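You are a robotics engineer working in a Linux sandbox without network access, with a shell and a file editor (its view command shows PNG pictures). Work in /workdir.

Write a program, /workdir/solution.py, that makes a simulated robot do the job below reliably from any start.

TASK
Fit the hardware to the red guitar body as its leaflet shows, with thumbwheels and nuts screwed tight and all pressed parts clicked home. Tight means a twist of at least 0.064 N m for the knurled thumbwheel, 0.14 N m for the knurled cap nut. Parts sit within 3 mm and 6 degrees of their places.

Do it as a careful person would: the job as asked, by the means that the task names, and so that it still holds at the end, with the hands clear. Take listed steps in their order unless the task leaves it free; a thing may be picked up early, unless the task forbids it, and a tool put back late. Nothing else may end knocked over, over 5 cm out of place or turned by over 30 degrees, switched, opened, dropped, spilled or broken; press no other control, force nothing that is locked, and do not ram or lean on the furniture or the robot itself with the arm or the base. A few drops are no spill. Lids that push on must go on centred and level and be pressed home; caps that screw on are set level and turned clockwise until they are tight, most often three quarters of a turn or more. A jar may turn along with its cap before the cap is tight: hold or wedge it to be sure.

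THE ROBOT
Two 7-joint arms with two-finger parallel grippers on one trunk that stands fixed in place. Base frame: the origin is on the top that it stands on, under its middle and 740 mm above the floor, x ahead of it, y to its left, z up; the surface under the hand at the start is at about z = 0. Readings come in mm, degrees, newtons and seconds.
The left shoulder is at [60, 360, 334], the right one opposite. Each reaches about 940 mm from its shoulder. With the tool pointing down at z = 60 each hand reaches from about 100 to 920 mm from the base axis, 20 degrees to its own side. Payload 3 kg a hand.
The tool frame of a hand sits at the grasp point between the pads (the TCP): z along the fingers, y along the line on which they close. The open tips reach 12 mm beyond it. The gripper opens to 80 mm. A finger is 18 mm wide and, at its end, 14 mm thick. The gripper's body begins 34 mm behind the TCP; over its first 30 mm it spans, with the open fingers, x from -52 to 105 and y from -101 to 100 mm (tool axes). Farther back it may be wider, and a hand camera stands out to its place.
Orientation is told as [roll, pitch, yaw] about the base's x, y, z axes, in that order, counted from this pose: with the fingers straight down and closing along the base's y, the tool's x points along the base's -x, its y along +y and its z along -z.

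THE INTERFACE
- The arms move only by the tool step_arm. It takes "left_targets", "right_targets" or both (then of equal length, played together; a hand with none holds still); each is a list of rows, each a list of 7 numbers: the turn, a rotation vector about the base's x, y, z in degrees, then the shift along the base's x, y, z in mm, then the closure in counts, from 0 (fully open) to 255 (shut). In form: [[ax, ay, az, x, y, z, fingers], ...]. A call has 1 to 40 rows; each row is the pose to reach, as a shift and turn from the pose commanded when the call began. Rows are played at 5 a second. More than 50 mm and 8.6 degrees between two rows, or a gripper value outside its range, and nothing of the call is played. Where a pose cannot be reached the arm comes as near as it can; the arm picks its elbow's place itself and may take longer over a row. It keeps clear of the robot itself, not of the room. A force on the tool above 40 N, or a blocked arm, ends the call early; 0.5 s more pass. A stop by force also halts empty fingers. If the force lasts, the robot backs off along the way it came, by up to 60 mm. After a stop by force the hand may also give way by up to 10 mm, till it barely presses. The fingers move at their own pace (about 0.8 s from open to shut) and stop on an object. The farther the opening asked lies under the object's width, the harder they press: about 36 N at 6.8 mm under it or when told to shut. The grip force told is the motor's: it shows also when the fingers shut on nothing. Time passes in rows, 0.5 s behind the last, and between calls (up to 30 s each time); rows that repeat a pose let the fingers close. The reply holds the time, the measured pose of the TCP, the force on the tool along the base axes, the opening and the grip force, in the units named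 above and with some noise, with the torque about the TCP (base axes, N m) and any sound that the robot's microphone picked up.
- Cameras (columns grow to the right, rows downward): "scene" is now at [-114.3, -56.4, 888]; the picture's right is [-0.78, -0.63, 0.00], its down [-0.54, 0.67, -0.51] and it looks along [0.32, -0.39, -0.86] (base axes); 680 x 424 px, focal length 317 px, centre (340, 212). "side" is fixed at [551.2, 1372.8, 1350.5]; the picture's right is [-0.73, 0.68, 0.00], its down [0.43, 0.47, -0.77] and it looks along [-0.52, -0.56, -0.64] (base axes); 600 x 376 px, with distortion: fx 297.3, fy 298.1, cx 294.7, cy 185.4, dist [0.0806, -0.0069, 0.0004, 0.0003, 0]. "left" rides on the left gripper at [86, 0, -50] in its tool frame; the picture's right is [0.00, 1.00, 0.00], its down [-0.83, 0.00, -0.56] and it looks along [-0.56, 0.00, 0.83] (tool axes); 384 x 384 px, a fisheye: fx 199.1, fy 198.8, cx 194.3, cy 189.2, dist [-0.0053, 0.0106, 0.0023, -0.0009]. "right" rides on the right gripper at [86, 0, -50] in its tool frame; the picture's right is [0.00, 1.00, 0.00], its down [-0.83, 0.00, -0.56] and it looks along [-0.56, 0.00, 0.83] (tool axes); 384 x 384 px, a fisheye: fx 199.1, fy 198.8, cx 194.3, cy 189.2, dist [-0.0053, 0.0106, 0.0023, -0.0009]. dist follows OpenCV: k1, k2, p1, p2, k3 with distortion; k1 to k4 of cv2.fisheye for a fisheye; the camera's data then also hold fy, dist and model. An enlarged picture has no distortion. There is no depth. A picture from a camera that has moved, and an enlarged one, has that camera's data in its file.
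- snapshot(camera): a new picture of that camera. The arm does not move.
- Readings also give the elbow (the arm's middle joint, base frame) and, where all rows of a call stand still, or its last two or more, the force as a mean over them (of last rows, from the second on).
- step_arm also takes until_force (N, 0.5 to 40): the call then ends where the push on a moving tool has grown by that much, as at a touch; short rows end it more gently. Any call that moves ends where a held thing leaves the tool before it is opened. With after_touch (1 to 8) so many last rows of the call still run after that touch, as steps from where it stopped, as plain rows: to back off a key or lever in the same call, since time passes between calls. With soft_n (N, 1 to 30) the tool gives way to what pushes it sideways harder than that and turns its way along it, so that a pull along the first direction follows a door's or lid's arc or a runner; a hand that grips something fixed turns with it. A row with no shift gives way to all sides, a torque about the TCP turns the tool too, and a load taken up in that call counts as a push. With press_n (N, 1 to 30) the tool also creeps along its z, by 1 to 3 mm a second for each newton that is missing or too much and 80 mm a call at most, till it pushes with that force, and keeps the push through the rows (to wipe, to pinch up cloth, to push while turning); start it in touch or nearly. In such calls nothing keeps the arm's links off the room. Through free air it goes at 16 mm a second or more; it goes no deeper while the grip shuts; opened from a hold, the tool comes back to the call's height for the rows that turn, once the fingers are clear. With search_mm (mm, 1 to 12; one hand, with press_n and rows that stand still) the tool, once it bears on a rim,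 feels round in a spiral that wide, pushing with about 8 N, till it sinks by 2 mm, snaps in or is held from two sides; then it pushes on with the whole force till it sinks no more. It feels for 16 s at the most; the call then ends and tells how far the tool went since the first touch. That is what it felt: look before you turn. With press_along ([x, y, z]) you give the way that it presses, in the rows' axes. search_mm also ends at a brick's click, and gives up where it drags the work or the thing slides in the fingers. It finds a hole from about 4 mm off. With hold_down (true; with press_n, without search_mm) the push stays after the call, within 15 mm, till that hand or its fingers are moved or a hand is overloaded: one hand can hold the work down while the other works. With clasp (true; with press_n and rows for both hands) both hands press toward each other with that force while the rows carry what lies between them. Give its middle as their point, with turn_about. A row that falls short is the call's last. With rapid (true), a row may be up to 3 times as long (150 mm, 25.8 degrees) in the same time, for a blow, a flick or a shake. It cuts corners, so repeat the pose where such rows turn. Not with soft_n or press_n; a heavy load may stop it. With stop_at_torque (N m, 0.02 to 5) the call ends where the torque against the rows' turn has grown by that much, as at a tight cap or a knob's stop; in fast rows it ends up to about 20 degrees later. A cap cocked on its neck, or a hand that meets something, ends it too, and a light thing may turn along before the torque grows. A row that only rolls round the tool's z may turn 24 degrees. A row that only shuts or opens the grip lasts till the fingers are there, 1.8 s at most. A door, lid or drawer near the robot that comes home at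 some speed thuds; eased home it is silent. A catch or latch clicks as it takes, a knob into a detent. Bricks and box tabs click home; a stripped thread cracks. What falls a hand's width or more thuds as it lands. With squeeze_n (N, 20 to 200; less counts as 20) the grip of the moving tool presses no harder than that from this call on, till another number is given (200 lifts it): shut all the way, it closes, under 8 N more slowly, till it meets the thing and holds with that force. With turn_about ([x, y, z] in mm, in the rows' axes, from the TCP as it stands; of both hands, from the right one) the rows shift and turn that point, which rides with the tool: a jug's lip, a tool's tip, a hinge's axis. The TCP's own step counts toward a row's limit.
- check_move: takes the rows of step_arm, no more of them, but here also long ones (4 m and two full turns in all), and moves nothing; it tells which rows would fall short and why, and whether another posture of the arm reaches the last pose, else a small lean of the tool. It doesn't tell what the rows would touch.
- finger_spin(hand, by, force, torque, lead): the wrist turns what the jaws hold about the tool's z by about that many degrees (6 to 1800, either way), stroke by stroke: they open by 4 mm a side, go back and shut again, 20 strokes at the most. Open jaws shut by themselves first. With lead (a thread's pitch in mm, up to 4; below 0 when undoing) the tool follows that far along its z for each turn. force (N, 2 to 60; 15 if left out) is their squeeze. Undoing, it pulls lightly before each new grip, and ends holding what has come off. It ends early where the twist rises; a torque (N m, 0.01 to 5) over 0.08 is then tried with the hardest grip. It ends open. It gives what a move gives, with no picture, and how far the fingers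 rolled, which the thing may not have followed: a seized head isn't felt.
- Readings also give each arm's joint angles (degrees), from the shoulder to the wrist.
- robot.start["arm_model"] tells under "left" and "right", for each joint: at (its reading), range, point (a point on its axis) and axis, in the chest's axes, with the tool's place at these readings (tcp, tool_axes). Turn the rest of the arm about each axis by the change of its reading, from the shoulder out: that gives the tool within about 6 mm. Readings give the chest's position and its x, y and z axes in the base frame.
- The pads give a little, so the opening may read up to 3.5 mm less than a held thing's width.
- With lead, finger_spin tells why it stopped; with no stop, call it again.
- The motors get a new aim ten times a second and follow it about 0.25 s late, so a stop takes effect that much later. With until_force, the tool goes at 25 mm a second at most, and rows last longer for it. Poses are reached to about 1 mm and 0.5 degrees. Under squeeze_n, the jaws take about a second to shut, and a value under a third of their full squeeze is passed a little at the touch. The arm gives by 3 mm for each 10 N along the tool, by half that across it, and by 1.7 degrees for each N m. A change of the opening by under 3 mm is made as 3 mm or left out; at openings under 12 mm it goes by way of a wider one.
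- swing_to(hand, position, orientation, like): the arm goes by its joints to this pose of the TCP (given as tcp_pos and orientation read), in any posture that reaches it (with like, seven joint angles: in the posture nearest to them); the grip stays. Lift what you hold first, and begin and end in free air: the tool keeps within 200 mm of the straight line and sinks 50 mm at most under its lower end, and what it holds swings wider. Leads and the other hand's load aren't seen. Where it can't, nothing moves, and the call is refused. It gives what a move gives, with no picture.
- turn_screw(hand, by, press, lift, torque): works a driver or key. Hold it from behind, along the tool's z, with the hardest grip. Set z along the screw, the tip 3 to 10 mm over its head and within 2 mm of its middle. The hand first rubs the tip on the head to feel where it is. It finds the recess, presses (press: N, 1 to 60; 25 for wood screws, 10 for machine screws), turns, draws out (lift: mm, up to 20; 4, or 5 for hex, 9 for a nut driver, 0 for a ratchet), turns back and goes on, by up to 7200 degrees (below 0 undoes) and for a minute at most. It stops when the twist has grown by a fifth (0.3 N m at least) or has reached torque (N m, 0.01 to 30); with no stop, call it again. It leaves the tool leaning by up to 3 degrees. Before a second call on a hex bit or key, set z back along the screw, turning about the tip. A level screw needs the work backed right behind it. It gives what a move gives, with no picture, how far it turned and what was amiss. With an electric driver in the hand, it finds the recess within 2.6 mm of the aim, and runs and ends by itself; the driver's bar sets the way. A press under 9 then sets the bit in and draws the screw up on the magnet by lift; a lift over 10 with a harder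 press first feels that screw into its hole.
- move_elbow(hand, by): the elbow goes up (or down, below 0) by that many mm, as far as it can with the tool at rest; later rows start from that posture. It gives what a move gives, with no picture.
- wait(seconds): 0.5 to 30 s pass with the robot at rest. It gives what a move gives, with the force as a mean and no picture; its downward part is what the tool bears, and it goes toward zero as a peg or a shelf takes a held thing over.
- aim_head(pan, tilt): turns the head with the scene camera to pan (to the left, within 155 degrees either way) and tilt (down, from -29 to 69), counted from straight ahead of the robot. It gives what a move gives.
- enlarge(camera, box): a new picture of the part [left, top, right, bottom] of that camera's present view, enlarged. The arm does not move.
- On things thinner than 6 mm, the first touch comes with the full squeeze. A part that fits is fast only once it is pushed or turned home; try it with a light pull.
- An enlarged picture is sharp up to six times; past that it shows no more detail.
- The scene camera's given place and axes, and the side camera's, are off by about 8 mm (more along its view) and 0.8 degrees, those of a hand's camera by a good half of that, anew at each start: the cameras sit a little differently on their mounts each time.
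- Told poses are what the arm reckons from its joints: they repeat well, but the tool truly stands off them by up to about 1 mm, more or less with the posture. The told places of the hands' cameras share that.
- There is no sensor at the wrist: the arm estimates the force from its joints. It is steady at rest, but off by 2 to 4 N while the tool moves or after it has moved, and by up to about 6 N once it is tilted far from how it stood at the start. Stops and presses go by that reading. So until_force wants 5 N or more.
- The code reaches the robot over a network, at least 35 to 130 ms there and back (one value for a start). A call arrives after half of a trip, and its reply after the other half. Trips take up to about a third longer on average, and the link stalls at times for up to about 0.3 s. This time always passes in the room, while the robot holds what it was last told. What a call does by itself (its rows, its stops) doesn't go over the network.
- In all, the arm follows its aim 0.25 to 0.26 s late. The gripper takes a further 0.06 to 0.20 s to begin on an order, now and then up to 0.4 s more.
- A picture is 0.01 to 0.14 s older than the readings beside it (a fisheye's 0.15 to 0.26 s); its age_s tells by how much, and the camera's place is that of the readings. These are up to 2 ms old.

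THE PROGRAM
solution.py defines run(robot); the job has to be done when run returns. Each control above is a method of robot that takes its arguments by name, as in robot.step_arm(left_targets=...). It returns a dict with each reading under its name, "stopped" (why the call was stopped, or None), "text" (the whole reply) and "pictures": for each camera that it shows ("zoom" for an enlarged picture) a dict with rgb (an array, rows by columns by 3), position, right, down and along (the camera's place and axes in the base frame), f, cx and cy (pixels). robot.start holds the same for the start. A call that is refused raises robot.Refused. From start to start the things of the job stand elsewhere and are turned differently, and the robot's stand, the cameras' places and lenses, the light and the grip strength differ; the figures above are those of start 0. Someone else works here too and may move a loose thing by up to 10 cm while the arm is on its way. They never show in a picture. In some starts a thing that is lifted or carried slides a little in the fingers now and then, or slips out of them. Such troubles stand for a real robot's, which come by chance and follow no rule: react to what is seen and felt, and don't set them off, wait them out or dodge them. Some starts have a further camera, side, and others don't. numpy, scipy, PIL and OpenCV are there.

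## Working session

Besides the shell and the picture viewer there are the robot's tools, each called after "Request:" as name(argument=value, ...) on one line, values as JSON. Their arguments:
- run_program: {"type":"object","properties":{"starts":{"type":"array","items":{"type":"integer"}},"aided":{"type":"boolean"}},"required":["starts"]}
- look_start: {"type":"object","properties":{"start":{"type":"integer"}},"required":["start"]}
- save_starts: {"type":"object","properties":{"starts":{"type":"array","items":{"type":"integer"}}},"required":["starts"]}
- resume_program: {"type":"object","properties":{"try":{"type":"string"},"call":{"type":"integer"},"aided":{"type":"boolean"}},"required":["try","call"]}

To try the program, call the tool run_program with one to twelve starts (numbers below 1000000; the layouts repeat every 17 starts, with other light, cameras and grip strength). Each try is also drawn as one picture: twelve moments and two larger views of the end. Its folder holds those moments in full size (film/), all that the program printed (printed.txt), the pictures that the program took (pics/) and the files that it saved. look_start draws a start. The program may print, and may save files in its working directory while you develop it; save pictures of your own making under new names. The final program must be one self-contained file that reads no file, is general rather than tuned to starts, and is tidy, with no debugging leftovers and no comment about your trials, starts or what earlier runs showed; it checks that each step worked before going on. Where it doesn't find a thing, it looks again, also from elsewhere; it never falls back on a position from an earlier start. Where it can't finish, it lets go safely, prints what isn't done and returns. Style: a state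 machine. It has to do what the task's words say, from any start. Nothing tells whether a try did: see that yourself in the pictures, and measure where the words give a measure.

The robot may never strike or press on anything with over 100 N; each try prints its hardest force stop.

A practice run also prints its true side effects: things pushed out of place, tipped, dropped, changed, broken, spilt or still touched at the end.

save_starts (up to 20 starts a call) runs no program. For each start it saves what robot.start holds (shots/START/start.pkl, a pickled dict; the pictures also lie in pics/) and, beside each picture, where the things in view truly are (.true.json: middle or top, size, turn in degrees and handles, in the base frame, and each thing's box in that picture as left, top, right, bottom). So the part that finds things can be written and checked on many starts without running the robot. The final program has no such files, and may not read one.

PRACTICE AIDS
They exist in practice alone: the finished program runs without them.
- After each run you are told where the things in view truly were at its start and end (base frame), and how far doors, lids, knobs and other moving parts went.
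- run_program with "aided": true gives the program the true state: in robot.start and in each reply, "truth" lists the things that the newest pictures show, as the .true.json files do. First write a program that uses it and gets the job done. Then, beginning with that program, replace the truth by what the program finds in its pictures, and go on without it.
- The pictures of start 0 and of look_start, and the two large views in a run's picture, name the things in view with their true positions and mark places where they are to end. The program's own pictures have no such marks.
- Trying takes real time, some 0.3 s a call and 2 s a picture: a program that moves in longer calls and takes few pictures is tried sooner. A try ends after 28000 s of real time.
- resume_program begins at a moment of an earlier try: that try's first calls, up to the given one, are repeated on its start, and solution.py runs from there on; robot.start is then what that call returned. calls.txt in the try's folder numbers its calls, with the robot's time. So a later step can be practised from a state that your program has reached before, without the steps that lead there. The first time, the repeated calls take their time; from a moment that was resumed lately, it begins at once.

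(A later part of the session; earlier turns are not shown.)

```bash
cd /workdir && cat src/60_grasp.py
```

```text
# ---------------------------------------------------------------------------------- choosing grasps

@dataclass
class Grasp:
    """A way to take a part, or with `push` a way to nudge it: the tool's pose in the part's frame, and its opening.

    A nudge meets the part's side or, as a `drag`, its crown; with an `arc` to follow, it rolls the part over.
    The arm and its posture are filled in once it is chosen.
    """
    grip: Grip
    tool: np.ndarray
    gap: float
    cost: float
    push: np.ndarray = None
    drag: bool = False
    arc: np.ndarray = None
    arm: Arm = None
    posture: np.ndarray = None


def way_out(room, tools):
    """The tool's shift for each mm that it rises: straight up, but near an arm's foot also outward, along the pads."""
    offsets = tools[..., None, :2, 3] - room.arm_feet
    distances = np.linalg.norm(offsets, axis=-1, keepdims=True)
    outward = (offsets / distances * (distances < 270)).sum(-2)
    along = unit(tools[..., :2, 0])
    slope = np.maximum(0.35, dot(outward, tools[..., :2, 2]) / tools[..., 2, 2])
    sideways = (slope * dot(outward, along))[..., None] * along
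    return np.concatenate([sideways, np.ones_like(sideways[..., :1])], -1)


def backed(room, tools, height):
    """Tool poses, drawn back on their way out by a height."""
    tools = tools.copy()
    tools[..., :3, 3] += np.asarray(height)[..., None] * way_out(room, tools)
    return tools


def way_in(arm, tools):
    """The poses from the end of a journey down to the tool's pose."""
    return [backed(arm.room, tools, np.maximum(arm.hover(tools) - tools[..., 2, 3], 42)), backed(arm.room, tools, 35), tools]


def crowding(clearance):
    return np.where(clearance > 0.5, 8, 60) * np.maximum(0, 6 - clearance) ** 2


def bite(grip, tool):
    """How far into the pads a grip's faces reach, for a tool pose in the grip's frame."""
    x, _, z = ((grip.face - tool[:3, 3]) @ tool[:3, :3]).T
    return np.minimum(9 - np.abs(x), 12 - z).max()


def make_grasp(grip, turn, x, tips, skew=0.0, pitch=0.0, aside=0.0):
    """The grasp at a grip with the hand turned, shifted along the faces, skewed and pitched.

    A hand that stands `aside` opens wider, and draws the part to its middle as it shuts.
    """
    height = tips + 4 * np.cos(np.radians(pitch)) + 9 * abs(np.sin(np.radians(pitch)))
    tool = pose(x, 0, height, yaw=skew, pitch=pitch) @ pose(z=8) @ FINGERS_DOWN
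    gap = np.clip((grip.width + 18 * abs(np.sin(np.radians(skew)))) / np.cos(np.radians(skew)) + 7, 14, 80)
    aside = np.clip(aside, gap / 2 - 40, 40 - gap / 2)
    cost = 2 * abs(x) + 0.08 * pitch ** 2 + 0.25 * skew ** 2 + 3 * abs(aside) + 25 * max(0, 5.5 - bite(grip, tool)) ** 2.5
    return Grasp(grip, grip.frame @ pose(yaw=turn) @ tool @ pose(y=aside), gap + 2 * abs(aside), cost)


def end_grasps(kind):
    """The grasps at one end of a long part that let the other end stick out beyond the fingers."""
    grip = kind.grips[0]
    return [replace(make_grasp(grip, turn, grip.length / 2 - 5, 1, pitch=pitch), cost=5 * (52 - pitch))
            for pitch in (52, 48, 44, 38) for turn in (0, 180)]


RAKES = (TAILPIECE, BRIDGE)
LONG_PARTS = (*RAKES, PANEL, RING)
FINGERTIP = box_skin(np.array((-9, 0, 12)), np.array((9, 14.5, 12)), 1.5)


def fingertips(opening):
    """Points on the fingertip that the opening's sign tells, or on both if the opening is small, and the fingers' gap."""
    if abs(opening) < 45:
        return FINGERTIP * (1, 2, 1) - (0, 14.5, 0), 0
    gap = min(abs(opening), 80)
    return (FINGERTIP + (0, gap / 2, 0)) * (1, np.sign(opening), 1), gap


def make_nudge(kind, tips, gap, drag, bearing, length, yaw, pitch, roll, x, y):
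    """A stroke that moves a part with the points `tips` of the hand.

    A drag meets the part's crown at x, y; a push comes x across the part's middle, at the height y.
    """
    tool, stroke = pose(yaw=yaw, pitch=pitch, roll=roll) @ FINGERS_DOWN, pose(yaw=bearing)
    tips = carry(tool, tips)
    shift = -np.r_[tips[tips[:, 2] < tips[:, 2].min() + 8, :2].mean(0), tips[:, 2].min()]
    if drag:
        shift += (x * (kind.crown.length / 2 + 8), y * (kind.crown.width / 2 + 8), 0)
        outside = np.maximum(kind.crown.distance(tips + shift) + 2, 0)
        nearest = np.argmin(100 * outside + tips[:, 2] + 0.01 * tips @ stroke[:3, 0])
        contact = tips[nearest] + shift
        shift[2] += kind.crown.top - contact[2]
        tipping = kind.body.distance(contact + 0.5 * kind.crown.top * stroke[:3, 0])
        cost = 60 + 150 * (not kind.symmetry) + 150 * outside[nearest] + 40 * max(0, tipping + 1) + 10 * contact[2]
    else:
        rim, normals = (points @ stroke[:2, :2] for points in kind.rim)
        back = np.flatnonzero(normals[:, 0] < -0.05)
        back = back[np.argsort(rim[back, 1])]
        shift += 12 * x * stroke[:3, 1] + (1.2 + abs(y) * (kind.body.top - 3.7)) * UP
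        along, across, height = ((tips + shift) @ stroke[:3, :3]).T
        across = across + np.array([[-2.5], [0], [2.5]])
        ahead = (along - np.interp(across, rim[back, 1], rim[back, 0]) - 100 * np.maximum(height - kind.body.top + 2.2, 0)
                 - 10 * np.maximum(np.abs(across) - 0.95 * rim[back[-1], 1], 0))
        met = across[range(3), ahead.argmax(1)]
        glance = np.maximum(np.abs(np.interp(met, rim[back, 1], normals[back, 1])), np.abs(met) / kind.radius).mean()
        length = min(length, 6 + 7 / (glance + 0.02)) + 3
        shift -= (max(ahead[1].max(), along.min()) + 3) * stroke[:3, 0]
        cost = 400 * glance ** 2 + 4 * height[ahead[1].argmax()] + 150 * max(0, height.min() - kind.body.top + 3)
    tool[:3, 3] = shift
    return Grasp(None, tool, gap, cost + 0.06 * (pitch ** 2 + roll ** 2), push=length * stroke[:3, 0], drag=drag)


def make_topple(form, side, turn):
    """The stroke with two fingertips that rolls a long part over, from its side or back toward its foot."""
    body = form.upright.body
    section = carry(form.lie, box_skin((0, -body.width / 2, body.foot), np.array((0, body.width / 2, body.top)), 0.5))
    corners, tips = carry(form.lie, form.shape.shape.corners), section[:, 2].max() - 3.5
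    section = section[section[:, 2] >= tips]
    contact = section[np.argmin(side * section[:, 1] + 0.01 * section[:, 2])] * (0, 1, 1)
    start, arc = contact - (0, 3 * side, 0), [contact]
    for _ in range(int(min(lean(form.lie) - 20, 75) / 5)):
        pivot = pose(*corners[np.argmin(corners[:, 2] - 0.05 * side * corners[:, 1])])
        roll = pivot @ pose(roll=-5 * side) @ inverse(pivot)
        corners, arc = carry(roll, corners), arc + [carry(roll, arc[-1])]
    tool = pose(0, start[1] - 9 * side, tips + 12, yaw=90 + turn) @ FINGERS_DOWN
    return Grasp(None, tool, 58, 0, push=(arc[-1] - start) * (1, 1, 0), arc=np.array(arc) - start)


PITCHES = np.arange(-70, 71, 2)
DOWNWARD = np.array([-(pose(pitch=pitch) @ FINGERS_DOWN)[2, :3] for pitch in PITCHES])   # in the tool frame


@cache
def hand_depths():
    """How far the hand reaches below the TCP at each of those pitches."""
    return (np.vstack(hand_skin()) @ DOWNWARD.T).max(0)


def righting(form, grip, held):
    """The least lean with which a held, tipped part can be set down, and the hand's pitch for that; None if it is no gain."""
    part = held @ form.lie
    leans = np.degrees(np.arccos(np.clip(-DOWNWARD @ part[:3, 2], -1, 1)))
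    depths = (carry(part, form.shape.shape.corners) @ DOWNWARD.T).max(0)
    leans[(depths < hand_depths() + 1.5) | (leans > 45) & (not grip.pivot)] = np.inf
    best = np.argmin(leans + 0.4 * np.maximum(np.abs(PITCHES) - 52, 0))
    return (leans[best], PITCHES[best]) if leans[best] < lean(form.lie) else (lean(form.lie), None)


def cheapest(arm, options, tries=60, rolling=False):
    """Of (cost, tool pose, item) options, the one that the arm does best: its whole cost, posture and item."""
    best, tried = (np.inf, None, None), []
    for cost, tool, item in sorted(options, key=lambda option: option[0]):
        if cost + 40 > best[0] or len(tried) > tries:
            break
        if any(np.abs(tool - other)[:3, :3].max() < 0.06 and apart(tool, other) < 5 for other in tried):
            continue
        posture, effort = arm.plan(*way_in(arm, tool), rolling=rolling)
        tried.append(tool)
        if cost + effort < best[0]:
            best = cost + effort, posture, item
    return best


class Approach:
    """Finds the best way to get at a part among its surroundings."""

    def __init__(self, arms, room, part, random):
        self.arms, self.room, self.part, self.random = arms, room, part, random
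        self.relief = Relief(room, part.pose[:3, 3], part)

    def best_of(self, arm, grasps, surcharge=0):
        options = [(grasp.cost, self.part.pose @ grasp.tool, grasp) for grasp in grasps if grasp.cost < 1200]
        cost, posture, grasp = cheapest(arm, options)
        return replace(grasp or Grasp(None, None, 0, 0), cost=cost + surcharge, arm=arm, posture=posture)

    def to_fit(self):
        """The best grasp for fitting the part; its cost is infinite if there is none."""
        return self.best_of(self.arms[0], self.square(self.arms[0]))

    def to_move(self):
        """The best grasp for getting the part to a better place."""
        best = self.to_fit()
        for surcharge, arm in zip((0, 100), self.arms):
            if best.cost > surcharge + 150:
                best = min(best, self.best_of(arm, self.slanted(arm), surcharge), key=lambda grasp: grasp.cost)
        return best

    def to_topple(self):
        """The best stroke for rolling a long part toward its foot, if it cannot be turned over in the hand."""
        form, best = self.part.kind, Grasp(None, None, 0, np.inf)
        if form.upright in LONG_PARTS and lean(form.lie) > 45 and abs(form.lie[2, 0]) < 0.2:
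            strokes = [make_topple(form, side, turn) for side in (1, -1) for turn in (0, 180) if side * form.lie[2, 1] > -0.1]
            tools, gaps = self.part.pose @ np.array([stroke.tool for stroke in strokes]), np.full(len(strokes), 58)
            for surcharge, arm in zip((0, 100), self.arms):
                for stroke, cost in zip(strokes, self.hardship(arm, tools, gaps, None)):
                    landing = carry(self.part.pose @ pose(*1.2 * stroke.push, 0), at_height(form.rim[0], 2))
                    stroke.cost = cost + crowding(self.relief.distance(landing).min()) + 300 * (self.part.pose[2, 3] > 3)
                best = min(best, self.best_of(arm, strokes, surcharge), key=lambda grasp: grasp.cost)
        return best

    def to_nudge(self, best):
        """The best stroke of the fingertips, unless the grasp `best` is better."""
        for surcharge, arm in zip((300, 400), self.arms):
            if best.cost > surcharge + 150:
                nudges = [nudge for drag in {False, bool(self.part.kind.crown)} for nudge in self.nudges(arm, fingertips, drag)]
                best = min(best, self.best_of(arm, nudges, surcharge), key=lambda grasp: grasp.cost)
        return best

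    def to_wield(self):
        """The best grasp for using the part as a rake."""
        return self.best_of(self.arms[0], self.weigh(self.arms[0], end_grasps(self.part.kind), self.part))

    def to_rake(self, rake, held):
        """The best stroke with the far end of a held part. Each try that has left the part where it is makes it dearer."""
        skin = carry(held, rake.skin(1.5, 7))
        end, arm = skin[skin[:, 2] > skin[:, 2].max() - 22], self.arms[0].carrying(carry(held, rake.skin(8)))
        in_vain = sum(apart(place, self.part.pose) < 4 for place, _ in self.room.tried)
        return self.best_of(arm, self.nudges(arm, lambda _: (end, rake.body.width), False), 70 * in_vain)

    def is_within_grasp(self):
        """Whether the right hand, once it is empty, will get round the part with ease."""
        arm = self.arms[0].carrying()
        return self.best_of(arm, self.slanted(arm)).cost < 280

    def elbow_room(self, tool, gap):
        """The shortest shift that frees the held part and the fingers from what they touch, or lie under."""
        rim = carry(self.part.pose, at_height(self.part.kind.body.outline()[0], self.part.kind.body.top))
        shifts = ground_grid((0, 0), 8, 2, 0).reshape(-1, 3)
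        free = np.minimum(self.relief.distance(rim + shifts[:, None]).min(1),
                          self.relief.clearance(np.array([pose(*shift) for shift in shifts]) @ tool, gap))
        return shifts[np.argmax(np.minimum(free, 2) - 0.2 * np.linalg.norm(shifts, axis=1))]

    def hardship(self, arm, tools, gaps, part):
        """What tool poses cost for passing things narrowly, for being out of reach and for having been tried in vain."""
        hover, near, _ = way_in(arm, tools)
        clearance = self.relief.clearance(tools, gaps, part, arm.load)
        slanted = (np.linalg.norm(near[:, :2, 3] - tools[:, :2, 3], axis=1) > 1) & (clearance > 0)
        if slanted.any():
            passing = self.relief.clearance((tools + 0.7 * (near - tools))[slanted], gaps[slanted], load=arm.load)
            clearance[slanted] = np.minimum(clearance[slanted], passing)
        cost = crowding(clearance) + crowding(np.minimum(arm.kinematics.reach(tools), arm.kinematics.reach(hover)) + 3)
        for place, tried in self.room.tried:
            if apart(place, self.part.pose) < 4:
                cost += 200 * np.exp(-np.square(tools - tried)[:, :3, :3].sum((1, 2)) / 0.1)
        return cost

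    def weigh(self, arm, grasps, part):
        """Adds to each grasp's cost what its surroundings make it cost, also by hiding the part from the camera."""
        if not grasps:
            return []
        tools = part.pose @ np.array([grasp.tool for grasp in grasps])
        gaps, widths = np.array([(grasp.gap, grasp.grip.width) for grasp in grasps]).T
        top = carry(part.pose, part.kind.body.top * UP)
        eyes = (backed(self.room, tools, 40) @ CAMERA)[:, None, :3, 3]
        blind = self.relief.distance(top + np.arange(10, 90, 8)[:, None] * unit(eyes - top)).min(1) < 0
        shutting = np.minimum(self.relief.finger_clearance(tools, widths), self.relief.finger_clearance(tools, 0 * widths))
        costs = self.hardship(arm, tools, gaps, part) + crowding(shutting + 4)
        for grasp, cost in zip(grasps, costs + 70 * blind):
            grasp.cost += cost
        return grasps

    def square(self, arm):
        """The grasps that serve to fit the part."""
        kind, lowest = self.part.kind, 0.9 - self.part.pose[2, 3]
        grasps = [replace(make_grasp(grip, turn, x, max(grip.tips, lowest)), cost=2 * abs(x))
                  for grip in kind.grips if grip.tips is not None
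                  for turn in range(0, 360, 180 if kind.symmetry else 10) for x in {0, grip.near, -grip.near}]
        return self.weigh(arm, grasps, self.part)

    def breed(self, first, spread, make, brood=250):
        """Draws values about the first ones, then again and again about the best; keeps one for each way of the hand."""
        means, best = first, {}
        for narrowing in (1, *np.geomspace(0.5, 0.02, 11)):
            values = means + narrowing * spread * self.random.normal(size=means.shape)
            for row, grasp in zip(values, make(values)):
                way = tuple(np.round(grasp.tool[:2, :3] * (0, 3, 6)).ravel())
                if way not in best or grasp.cost < best[way][0].cost:
                    best[way] = grasp, row
            ranked = sorted(best.values(), key=lambda entry: entry[0].cost)
            means = np.resize([row for _, row in ranked[:int(8 + 60 * narrowing)]], (brood, len(spread)))
        return [grasp for grasp, _ in ranked]

    def slanted(self, arm):
        """Grasps for a tight place, or for a part that has to be turned back up."""
        kind = self.part.kind
        grips = [grip for grip in kind.grips if abs(grip.frame[2, 1]) < 0.45]
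        if not grips:
            return []

        def make(index, turn, x, rise, skew, pitch, aside):
            grip = grips[int(index)]
            tips = grip.foot + 1 + np.clip(rise, 0, 1) * (grip.top - grip.foot - 3)
            skew = np.clip(skew, -40, 40) * (grip.length > grip.width and kind is kind.upright)
            grasp = make_grasp(grip, turn, x * (grip.length + 14), tips, skew, np.clip(pitch, -56, 56),
                               aside - np.clip(aside, -10, 10))
            if kind is not kind.upright and kind.upright not in LONG_PARTS:
                grasp.cost += 6 * (max(righting(kind, grip, inverse(grasp.tool))[0], 8) - max(lean(kind.lie) - 75, 8))
            return grasp

        first = np.array([(k % len(grips), 180 * self.random.integers(2), 0, 0.3, 0, 0, 0) for k in range(1000)])
        spread = np.array([0, 120 * (not kind.symmetry), 0.3, 0.4, 18, 25, 20])
        return self.breed(first, spread, lambda values: self.weigh(arm, [make(*row) for row in values], self.part))

    @cached_property
    def way_to_go(self):
        """A plan that tells how far the part has to slide from each cell till it lies in the open."""
        centre, room = self.part.pose[:3, 3], self.room
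        grid = ground_grid(centre, 300, 3, centre[2] + 1)
        free = Relief(room, centre, self.part, cell=1).distance(grid, floor=False) - self.part.kind.body.width / 2
        in_the_open = (free > 35) & (room.distance(grid + 60 * UP) > 90) & (room.from_feet(grid) > 130)
        step = np.float32(np.where(free > -3, 3 + np.clip(6 - free, 0, 6), 300))
        far = np.float32(~in_the_open) * 1e4
        for _ in range(140):
            straight, diagonal = (cv2.erode(far, cv2.getStructuringElement(shape, (3, 3)))
                                  for shape in (cv2.MORPH_CROSS, cv2.MORPH_RECT))
            far = np.minimum(far, np.minimum(straight + step, diagonal + 1.41 * step))
        return far

    def nudges(self, arm, tips, drag):
        """Strokes along a free way that bring the part nearer to the open. `tips` gives what makes them, for an opening."""
        part, kind = self.part, self.part.kind
        rim = carry(part.pose, at_height(kind.body.outline(4)[0], 2))
        touching = min(self.relief.distance(rim).min(), 2)

        def make(values):
            values = np.clip(values, (-90, -np.inf, 6, -np.inf, -45, -30, -1.2, -1), (90, np.inf, 90, np.inf, 45, 30, 1.2, 1))
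            nudges = [make_nudge(kind, *tips(row[0]), drag, *row[1:]) for row in values]
            tools, gaps = part.pose @ np.array([nudge.tool for nudge in nudges]), np.array([nudge.gap for nudge in nudges])
            strokes = np.array([nudge.push for nudge in nudges]) @ part.pose[:3, :3].T
            slides = strokes - 3 * unit(strokes) * (not drag)
            gains = self.way_to_go[100, 100] - pick(self.way_to_go, 100 + slides[:, 1::-1] / 3)[:, 0]
            free = self.relief.distance(rim + slides[:, None] * np.linspace(0.1, 1, 7)[:, None, None, None]).min((0, 2))
            costs = (np.array([nudge.cost for nudge in nudges]) + 3000 / np.maximum(gains, 2) + 10 * np.maximum(0, 2 - gains)
                     + 100 * np.maximum(0, touching - 0.7 - free))
            worst = self.hardship(arm, tools, gaps, part)
            for share in (1, 0.5, 0.25, 0.75):
                hopeful = costs + worst < 2500
                if hopeful.any():
                    moved = tools[hopeful]
                    moved[:, :3, 3] += share * strokes[hopeful]
                    worst[hopeful] = np.maximum(worst[hopeful], self.hardship(arm, moved, gaps[hopeful], None))
            for nudge, cost in zip(nudges, costs + worst):
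                nudge.cost = cost
            return nudges

        return self.breed(np.tile((0, 0, 25, 0, 0, 0, 0, 0), (3000, 1)), np.array([60, 120, 25, 120, 18, 9, 0.5, 0.5]), make, 500)


def choose_spot(arm, taker, room, part, held, gap, uses, random):
    """A roomy place on the mat for a held part: the arm's posture above it and the part's pose there, or None for both.

    Each of the `uses` is a choice of grasps; the arm `taker` will be able to make one of each there.
    """
    centre = carry(room.guitar, np.array([0.0, 60, -GUITAR_TOP]))
    relief, body = Relief(room, centre, part, cell=2), part.kind.body

    def room_around(points):
        return np.minimum(relief.distance(points, floor=False), room.distance(points + 150 * UP) - 40)

    def ease_of(spots, grasp):
        tools = spots @ grasp.tool
        return np.minimum(relief.clearance(tools, gap), taker.kinematics.reach(tools))

    def serves(spot):
        return all(any(ease_of(spot[None], grasp) > 2 and taker.plan(*way_in(taker, spot @ grasp.tool))[1] < 250
                       for grasp in use) for use in uses)

    middles = ground_grid(centre, (330, 420), 20, 1).reshape(-1, 3)
    middles = middles[room_around(middles) > body.width / 2 + 12]
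    spots = np.array([pose(x, y, yaw=yaw) for x, y, _ in middles for yaw in range(0, 360, 30)])
    middles, around = spots[:, :3, 3], room_around(carry(spots, at_height(body.outline(15)[0], 1))).min(1)
    costs = 3 * np.maximum(0, [75 - around, np.abs(np.linalg.norm(middles[:, :2] - taker.foot, axis=1) - 520) - 190,
                               110 - middles[:, 0], 200 - room.from_feet(middles)]).sum(0)
    costs += 0.08 * np.linalg.norm(middles - part.pose[:3, 3], axis=1) + 30 * random.random(len(costs))
    order = np.argsort(costs)
    order = order[(around[order] > 12) & (arm.kinematics.reach(spots[order] @ inverse(held)) > 5)][:1500]
    for batch in np.array_split(order, 15) if len(order) > 15 else ():
        free = np.min([relief.clearance(spots[batch] @ inverse(held), gap)]
                      + [np.max([ease_of(spots[batch], grasp) for grasp in use], 0) for use in uses], 0)
        ranked = sorted(zip((costs[batch] + crowding(free - 4))[free > 2], batch[free > 2]))[:25]
        options = ((cost, spots[k] @ inverse(held), spots[k]) for cost, k in ranked if serves(spots[k]))
        _, posture, spot = cheapest(arm, list(itertools.islice(options, 8)))
        if spot is not None:
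            return posture, spot
    return None, None
```

```bash
cd /workdir && cat src/50_arm.py; cat dev/harness.py; cat dev/t41.py
```

```text
# ---------------------------------------------------------------------------------- the arms

class Arm:
    """Plans and makes the moves of one arm, and takes the pictures of its camera."""

    TRAVEL_FLOOR = 88        # all that travels stays above the guitar and what is fitted to it
    STROKE = 96              # how far the wrist rolls at a time to turn a screw
    WOUND_UP = -93           # the last joint's angle at the start of such a stroke
    JOINT_COST = np.array([1, 1, 1, 1, 0.7, 0.5, 0.25])
    PARKED = {"right": (0, -45, 0, 95, 0, 90, 0), "left": (-62, -40, 0, 145, 0, 75, 0)}

    def __init__(self, robot, side, room):
        self.robot, self.side, self.room = robot, side, room
        self.kinematics = Kinematics(robot.start, side)
        self.foot = self.kinematics.shoulder[:2, 3]
        room.arm_feet.append(self.foot)
        self.lens = robot.start["pictures"][side]
        self.reply = robot.start
        self.error = np.zeros(9)
        self.calibrated = False
        self.other = None
        self.rest = self.joints      # how this arm stands while the other one works
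        self.arrival = self.joints   # where its last journey ended
        self.way = UP                # how the hand gets back up from where it works
        self.closure = 0
        self.settled = True
        self.snapped = False
        self.refused = []            # postures that the robot would not take
        self.load = np.zeros((0, 3))
        self.skin = np.vstack([box_skin(low, high, 30) for low, high in hand_boxes(80)[1:8]])
        self.random = np.random.default_rng(0)

    def read(self, name):
        return self.reply[f"{self.side}_{name}"]

    @property
    def tool(self):
        roll, pitch, yaw = self.read("orientation")
        return pose(*self.read("tcp_pos"), yaw=yaw, pitch=pitch, roll=roll) @ FINGERS_DOWN

    @property
    def joints(self):
        return np.array(self.read("joint angles"), float)

    # -- planning

    def carrying(self, load=np.zeros((0, 3))):
        """This arm as it would plan with another load, or with none."""
        arm = copy.copy(self)
        arm.load = load
        return arm

    def bulk(self):
        """Centres and radii of balls that cover the arm and its hand at rest."""
        frames = self.kinematics.frames(self.rest)
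        hand = carry(frames[0, -1], np.array([(0, -60, -60), (0, 60, -60), (60, 0, -55), (0, 0, -30)]))
        return np.r_[self.kinematics.balls(frames)[0], hand], np.r_[self.kinematics.BALLS[:, 4], [62] * 4]

    def clearance(self, q, travelling=True):
        """How far the arm keeps from the room, the other arm and itself, for each row of joint angles."""
        frames = self.kinematics.frames(q)
        balls, link, radius = self.kinematics.balls(frames), *self.kinematics.BALLS[:, [0, 4]].T
        hand = carry(frames[:, -1], np.r_[self.skin, self.load])
        points = np.concatenate([balls[:, link > 1], hand], 1)
        radii = np.r_[radius[link > 1], np.zeros(hand.shape[1])]
        outer = np.r_[link[link > 1] > 5, np.ones(hand.shape[1], bool)]
        others, other_radii = self.other.bulk()
        links = radii > 0
        free = [(self.room.distance(points) - radii - np.where(outer, 3, 10) * links)[:, links | travelling].min(1),
                (points[..., 2] - radii - self.TRAVEL_FLOOR)[:, ~outer | travelling].min(1),
                ball_gap(points, radii, others[None], other_radii) - (22 if travelling else 8),
                ball_gap(points[:, outer], radii[outer], balls[:, link < 3], radius[link < 3]),
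                ball_gap(balls[:, link == 5], radius[link == 5], balls[:, link < 3], radius[link < 3]) - 20]
        return np.min(free, 0)

    def from_refused(self, q):
        return np.min([np.linalg.norm((q - bad) * self.JOINT_COST, axis=-1) for bad in self.refused], 0, initial=99)

    def hover(self, tools):
        """The height of the TCP at which a journey begins or ends with the tool turned like this."""
        return self.TRAVEL_FLOOR + 16 - (tools[..., 2, :3] @ np.r_[self.skin, self.load].T).min(-1)

    def plan(self, first, *onward, rolling=False):
        """The best posture at `first` from which the tool can go on through the other poses, and its cost.

        With the upper arm upright and the elbow turned aside the arm is unsteady. Rolling the wrist to and fro makes
        any turned elbow drift there, unless the wrist is bent over backward.
        """
        postures = self.kinematics.postures(first, 2)
        last = (first, *onward)[-1][:3, 3]
        cramped = np.linalg.norm(last[:2] - self.foot) < 215 and last[2] < 45    # no room to bend the wrist over
        q = postures = postures[(np.abs(postures[:, 4]) < (115 if cramped else 160)) & (self.from_refused(postures) > 8)]
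        if not len(q):
            return None, np.inf
        free, slack = self.clearance(q), self.kinematics.room_to_limits(q)
        for T in onward:
            good = free > 3
            if not good.any():
                return None, np.inf
            postures, free, slack = postures[good], free[good], slack[good]
            q, reached = self.kinematics.follow(q[good], T)
            free = np.minimum(free, np.where(reached, self.clearance(q, travelling=False), -1))
            slack = np.minimum(slack, self.kinematics.room_to_limits(q))
        upright = np.where(rolling & (np.abs(q[:, 4]) < 110), 4, np.exp(-(q[:, 1] / 12) ** 2))
        cost = (0.3 * np.linalg.norm((postures - self.joints) * self.JOINT_COST, axis=1)
                + 0.4 * np.abs(postures[:, [0, 2, 4]]).sum(1) + 2 * np.maximum(0, 16 - free)
                + np.interp(self.kinematics.room_to_limits(q), (2, 6, 12), (130, 30, 0)) + 4 * np.maximum(0, 9 - slack)
                + 100 * upright * np.sin(np.radians(q[:, 2])) ** 2 + 0.3 * rolling * np.abs(q[:, 6] - self.WOUND_UP))
        cost[(free <= 3) | (slack <= 2)] = np.inf
        return (postures[cost.argmin()], cost.min()) if np.isfinite(cost.min()) else (None, np.inf)

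    def passable(self, a, b):
        """Whether the joints can go straight from a to b; ends that lie close to something may be left."""
        length = np.abs((b - a) * self.JOINT_COST).max()
        share = np.linspace(0, 1, 3 + int(length / 2))
        path = a + share[:, None] * (b - a)
        return all((free >= np.minimum(free[0] + share * length / 4, free[-1] + (1 - share) * length / 4).clip(max=9) - 1).all()
                   for free in (self.clearance(path), self.from_refused(path) + 0 * share))

    def route(self, goal):
        """Postures that lead to the goal, or None: a tree is grown from each end until the two meet."""
        trees = [[[self.joints]], [[goal]]]
        low, high = self.kinematics.low + 6, self.kinematics.high - 6
        meeting = [trees[0][0], trees[1][0]]
        for attempt in range(4000):
            if meeting and self.passable(meeting[0][-1], meeting[1][-1]):
                return self.shorten(meeting[0] + meeting[1][::-1])
            share = self.random.random()
            aim = self.joints + share * (goal - self.joints) + self.random.normal(0, min(90, 12 + attempt / 3), 7)
            aim, meeting = np.clip(aim, low, high), None
            branch = self.nearest(trees[attempt % 2], aim)
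            step = aim - branch[-1]
            new = branch[-1] + step * min(1, 45 / np.linalg.norm(step * self.JOINT_COST))
            if self.clearance(new)[0] > 8 and self.passable(branch[-1], new):
                trees[attempt % 2].append(branch + [new])
                meeting = [self.nearest(tree, new) for tree in trees]
        return None

    def nearest(self, tree, q):
        return tree[np.linalg.norm((np.array([branch[-1] for branch in tree]) - q) * self.JOINT_COST, axis=1).argmin()]

    def shorten(self, path):
        short = [path[0]]
        while len(path) > 1:
            far = next(k for k in range(len(path) - 1, 0, -1) if k == 1 or self.passable(path[0], path[k]))
            path = path[far:]
            short.append(path[0])
        return short

    # -- moving

    def call(self, name, **arguments):
        try:
            self.reply = getattr(self.robot, name)(**arguments)
        except self.robot.Refused as refusal:
            raise Setback(f"{name} was refused: {refusal}")
        self.settled = name == "wait"
        self.snapped |= "snap" in self.reply["text"].partition("heard")[2]
        return self.reply["stopped"]

    def settle(self):
        if not self.settled:
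            self.call("wait", seconds=0.5)

    def swing(self, q):
        """One stage of a journey; False if the robot will not take that posture.

        What the robot refuses is done in halves, and a last short piece in a straight line, which needs less room.
        """
        T = self.kinematics.frames(q)[0, -1]
        angles = Rotation.from_matrix((T @ FINGERS_DOWN)[:3, :3]).as_euler("xyz", degrees=True)
        try:
            stopped = self.call("swing_to", hand=self.side, position=T[:3, 3].tolist(), orientation=angles.tolist(),
                                like=q.tolist())
        except Setback:
            if np.abs(q - self.joints).max() > 12:
                return self.swing((self.joints + q) / 2) and self.swing(q)
            stopped = self.move(T, pace=20)
        if stopped:
            raise Setback(f"the swing was stopped: {stopped}")
        reached, meant = self.kinematics.balls(self.kinematics.frames([self.joints, q]))
        off = np.linalg.norm(reached - meant, axis=1)[self.kinematics.BALLS[:, 0] > 2]
        if off.max() > 70 or off[-1] > 15:
            self.refused.append(q)
            return False
        return True

    def journey(self, goal):
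        """Swings to a posture through free air, in stages short enough to stay on the checked path; False if it cannot."""
        for _ in range(6):
            path, stages = self.from_refused(goal) > 4 and self.route(goal), []
            if not path:
                break
            for a, b in zip(path, path[1:]):
                stages += list(np.linspace(a, b, 2 + int(np.abs((b - a) * self.JOINT_COST).max() / 45))[1:])
            if all(self.swing(q) for q in stages):
                self.arrival, self.way = goal, UP
                self.settle()
                return True
        return False

    def travel(self, goal):
        if not self.journey(goal):
            raise Setback(f"the {self.side} arm cannot swing there")

    def go(self, T):
        """Travels to a tool pose; False if the arm cannot."""
        posture, _ = self.plan(T)
        return posture is not None and self.journey(posture)

    def park(self):
        self.rest = np.array(self.PARKED[self.side], float)
        self.travel(self.rest)

    def rows(self, target, pace, start=None):
        start = self.tool if start is None else start
        step = np.r_[turn_between(start, target), target[:3, 3] - start[:3, 3]]
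        count = int(np.ceil(max(np.linalg.norm(step[3:]) / pace, np.linalg.norm(step[:3]) / 7, 1)))
        return [[*(step * k / count).tolist(), self.closure] for k in range(1, count + 1)]

    def play(self, rows, **options):
        return self.call("step_arm", **{f"{self.side}_targets": rows}, **options)

    def move(self, target, pace=30, **options):
        """Moves the tool in a straight line at `pace` mm a row; returns why it stopped, if it did."""
        while True:
            rows = self.rows(target, pace)
            stopped = self.play(rows[:40], **options)
            if stopped or len(rows) <= 40:
                return stopped

    def glide(self, target, pace=30):
        """A straight move that has to get there untouched."""
        stopped = self.move(target, pace)
        if stopped or np.linalg.norm(self.tool[:3, 3] - target[:3, 3]) > 12:
            raise Setback(f"the move fell short: {stopped or 'out of reach'}")

    def ease(self, target, pace=30, within=0.25):
        """Moves the tool to a pose and takes up what the motors fall short by."""
        for _ in range(4):
            self.settle()
            if (np.linalg.norm(self.tool[:3, 3] - target[:3, 3]) < 4 * within
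                    and max(apart(self.tool, target), np.linalg.norm(turn_between(self.tool, target))) < within):
                break
            self.glide(target, pace)

    def rise(self, by=np.inf):
        """Draws the hand back up; if the arm cannot do that in a straight line, to where its last journey ended."""
        height = min(self.hover(self.tool), self.tool[2, 3] + by)
        if self.tool[2, 3] < height - 1:
            stopped = self.move(pose(*(height - self.tool[2, 3]) * self.way) @ self.tool, pace=15)
            if stopped or (self.tool[2, 3] < height - 12 and not self.swing(self.arrival)):
                raise Setback(f"the hand does not get up: {stopped or 'out of reach'}")

    def press(self, force, rows=8, **options):
        return self.play([[0, 0, 0, 0, 0, 0, self.closure]] * rows, press_n=force, **options)

    def relax(self):
        """Takes back the push that is left after a touch or a press."""
        self.settle()
        if self.read("ft_force")[2] > 6:
            self.move(raised(self.tool, 0.3 * (self.read("ft_force")[2] - 2)), pace=3)

    def set_gap(self, gap):
        self.closure = int(np.clip(round(255 * (1 - gap / 80)), 0, 255))
        self.play([[0, 0, 0, 0, 0, 0, self.closure]])

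    # -- looking

    def look(self, point, half):
        """A picture that reaches about `half` mm round a point."""
        self.settle()
        local = carry(inverse(self.tool @ CAMERA @ twist(self.error[:6])), np.array(point, float))
        corners = (local[:2] + half * np.linalg.norm(local) / local[2] * np.array([(-1, -1), (-1, 1), (1, -1), (1, 1)]))
        off_axis = np.linalg.norm(corners, axis=1, keepdims=True)
        pixels = self.lens["f"] * unit(corners) * np.arctan2(off_axis, local[2]) + (self.lens["cx"], self.lens["cy"])
        size = self.lens["rgb"].shape[0]
        side = int(np.clip(np.ptp(pixels, axis=0).mean(), size / 6, size))
        left, top = np.clip(np.round(pixels.mean(0) - side / 2), 0, size - side).astype(int).tolist()
        reply = self.robot.enlarge(camera=self.side, box=[left, top, left + side, top + side])
        return View(reply["pictures"]["zoom"], self.error, self.read("finger_gap"))

    def in_sight(self, q, point):
        """Whether the camera sees a point past the room and both arms."""
        frames = self.kinematics.frames(q)
        eye = (frames[0, -1] @ CAMERA)[:3, 3]
        ray = (eye + np.linspace(0.1, 0.9, 17)[:, None] * (point - eye))[None]
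        own = self.kinematics.BALLS[:, 0] < 5
        others, radii = self.other.bulk()
        return min(self.room.distance(ray).min() + 10, ball_gap(ray, np.zeros(17), others[None], radii)[0],
                   ball_gap(ray, np.zeros(17), self.kinematics.balls(frames)[:, own], self.kinematics.BALLS[own, 4])[0]) > 0

    def face(self, point, distance, yaws=range(-135, 181, 45), pitch=24, toward=UP):
        """Takes the camera to where it looks at a point, as nearly from the side `toward` as it can; False if it cannot."""
        point, best, chosen = np.array(point, float), np.inf, None
        rays = [toward] + [pose(yaw=bearing, pitch=slant)[:3, 2] for slant in (15, 30, 45) for bearing in range(0, 360, 45)]
        for off, ray in sorted(zip(np.degrees(np.arccos(np.minimum(np.dot(rays, toward), 1))), rays), key=lambda ray: ray[0]):
            for yaw in yaws:
                if 4 * off >= best:
                    break
                aim = twist((0, 0, 0, *np.degrees(np.arccos(ray[2])) * unit(np.cross(UP, ray))))
                camera = aim @ pose(yaw=yaw, pitch=pitch) @ FINGERS_DOWN @ CAMERA
                camera[:3, 3] = point + distance * ray
                q, cost = self.plan(camera @ inverse(CAMERA))
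                cost += 4 * off
                if cost < best and self.in_sight(q, point):
                    best, chosen = cost, q
        return chosen is not None and self.journey(chosen)


def ball_gap(points, radii, centres, centre_radii):
    """The least gap between two sets of balls, for each row."""
    square = dot(points, points)[:, :, None] + dot(centres, centres)[:, None] - 2 * points @ np.swapaxes(centres, 1, 2)
    return (np.sqrt(np.maximum(square, 0)) - radii[:, None] - centre_radii).min((1, 2))
# runs the job with logging
import sys,traceback,time,os,re,pickle
sys.path.insert(0,'/workdir/dev')
os.environ.setdefault('OMP_NUM_THREADS','1')
import sol
from sol import *
from tap import Tap
from pfit import draw
cv2.setNumThreads(1)
np.set_printoptions(suppress=True,linewidth=200,precision=2)
N=int(re.search(r'start(\d+)',os.getcwd()).group(1)) if 'start' in os.getcwd() else -1
def vec(T): return np.r_[T[:3,3],Rotation.from_matrix(T[:3,:3]).as_rotvec(degrees=True)]
class Stop(Exception): pass
def main(robot,stop_at=None,keep=False,prepare=None,seats=99,limit=9000,skips=0):
    so=sys.stdout; sys.stdout=open('log.txt','w',buffering=1); t0=time.time(); tap=Tap(robot,keep); job=Job(tap); cur=['']; skipped=[]
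    fit0=sol.fit_shape
    def fit(views,shape,start,frame,spread,*a):
        T=fit0(views,shape,start,frame,spread,*a)
        if cur[0] not in('SURVEY','SEEK','SIGHT'):
            who=sys._getframe(1).f_code.co_name; v=views[-1]
            print('      #%d %s d'%(tap.n,who),vec(inverse(frame)@T@inverse(start)@frame),'%.2f'%agreement(v,shape,T))
            cv2.imwrite('o%04d_%s.jpg'%(tap.n,who),draw(v,shape,T))
        return T
    sol.fit_shape=fit
    stroke0=job.stroke
    def stroke(part,g,above):
        if job.stuck: print('  [%d %.0fs cpu%.0f] STROKE %s%s c%d tilt%d'%(tap.n,tap.last['clock'],time.process_time(),part.pose[:2,3].round(),(part.pose[:3,:3]@g.push)[:2].round(),g.cost,180-lean(g.tool)))
        stroke0(part,g,above)
    job.stroke=stroke
    for st in State:
        if st.name=='DONE': continue
        def wrap(st=st,f=getattr(job,st.name.lower())):
            cur[0]=tap.tag=st.name
            if st.name==stop_at or st.name=='CHOOSE' and (sum(s.done for s in job.seats)>=seats or tap.last['clock']>limit): raise Stop
            if st.name=='FINISH' and job.seat and len(skipped)<skips:
                print('SKIPPING',job.seat.kind.name,[c.kind.name for c in job.chores]); skipped.append(job.seat.kind.name)
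                job.strikes=0; job.inserted=False
                if job.held is not None: job.chores=[job.part]; job.stuck=None; job.seat.done=True; return State.SET_DOWN
                job.seat.done=True; job.chores=[]; job.arm.rise(); return State.CHOOSE
            tap.f.write('== %s\n'%st.name); x=''
            if st.name=='LOCATE': g=job.grasp; x='%s at %s %s c%d %s tilt%d q%s'%(job.part.kind.name,job.part.pose[:3,3].round(),g.arm.side,g.cost,'wield' if job.stuck else 'square' if not job.chores else 'relay' if g.push is None else '%s%s'%('drag' if g.drag else 'push',(job.part.pose[:3,:3]@g.push).round()),180-lean(g.tool),g.posture.round())
            if st.name in('SIGHT','SEEK','PLAN'): x='%s %s'%(job.part.kind.name,job.part.pose[:3,3].round(1))
            if st.name in('SNAP','SCREW','RELEASE') and job.held is not None: x='h%.1f snapped=%s'%(job.height(),job.arm.snapped)
            print('  [%d %.0fs cpu%.0f] %s %s'%(tap.n,tap.last['clock'],time.process_time(),st.name,x))
            if st.name in('CHOOSE','SURVEY','SEEK','SIGHT'):
                try: pickle.dump(dict(room=job.room,seats=job.seats,errors=[a.error for a in job.arms],cal=[a.calibrated for a in job.arms],side=job.arm.side,surveys=job.surveys,chores=job.chores,part=job.part,strikes=job.strikes,state=st.name),open('s%04d.pkl'%tap.n,'wb'))
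                except Exception as e: print('no pickle',e)
            r=f()
            if st.name=='SURVEY': print('   stock:',' '.join('%s(%d,%d,%d)%.2f%s'%(p.kind.name.split()[-1][:5],*p.pose[:3,3].round(),p.score,'*'*(p in job.chores)) for p in job.room.loose))
            if st.name in('SEEK','SIGHT') and r.name=='CHOOSE': print('   stock: found',job.part.pose[:3,3].round(1),'%.0f'%heading(job.part.pose))
            return r
        setattr(job,st.name.lower(),wrap)
    try:
        if prepare: prepare(job)
        job.run()
    except Stop: pass
    except Exception: traceback.print_exc(file=sys.stdout)
    if keep: tap.save(G=job.room.guitar,error=job.arms[0].error)
    sys.stdout=so
    if skipped: print('skipped',skipped)
    print('done %d/20, setbacks %d, %.0f s, real %.0f, cpu %.0f'%(sum(s.done for s in job.seats),open('log.txt').read().count('] RECOVER'),tap.last['clock'],time.time()-t0,time.process_time()))
import sys; sys.path.insert(0,'/workdir/dev')
from st import *
import time
job=load('037_start208',1330); room=job.room; seat=job.seat; print(seat.kind.name); job.part=[p for p in room.loose if p.kind is seat.kind][0]
for s in job.seats[9:]:
    x,y,yaw,gap=s.press; spot=room.guitar@s.pose@pose(x,y,s.kind.height,yaw=yaw)
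    tools=np.array([spot @ pose(yaw=yaw, pitch=slant) @ pose(x=-9 * np.sign(slant), z=12) @ FINGERS_DOWN for slant in {0,14,-14} for yaw in range(0,360,180 if gap else 30)])
    q,k=job.best_at_seat(tools,gap); print(s.kind.name,q.round(),lean(tools[k]@FINGERS_DOWN).round(),(carry(tools[k],FINGERTIP)[:,2].min()-spot[2,3]).round(1))
```

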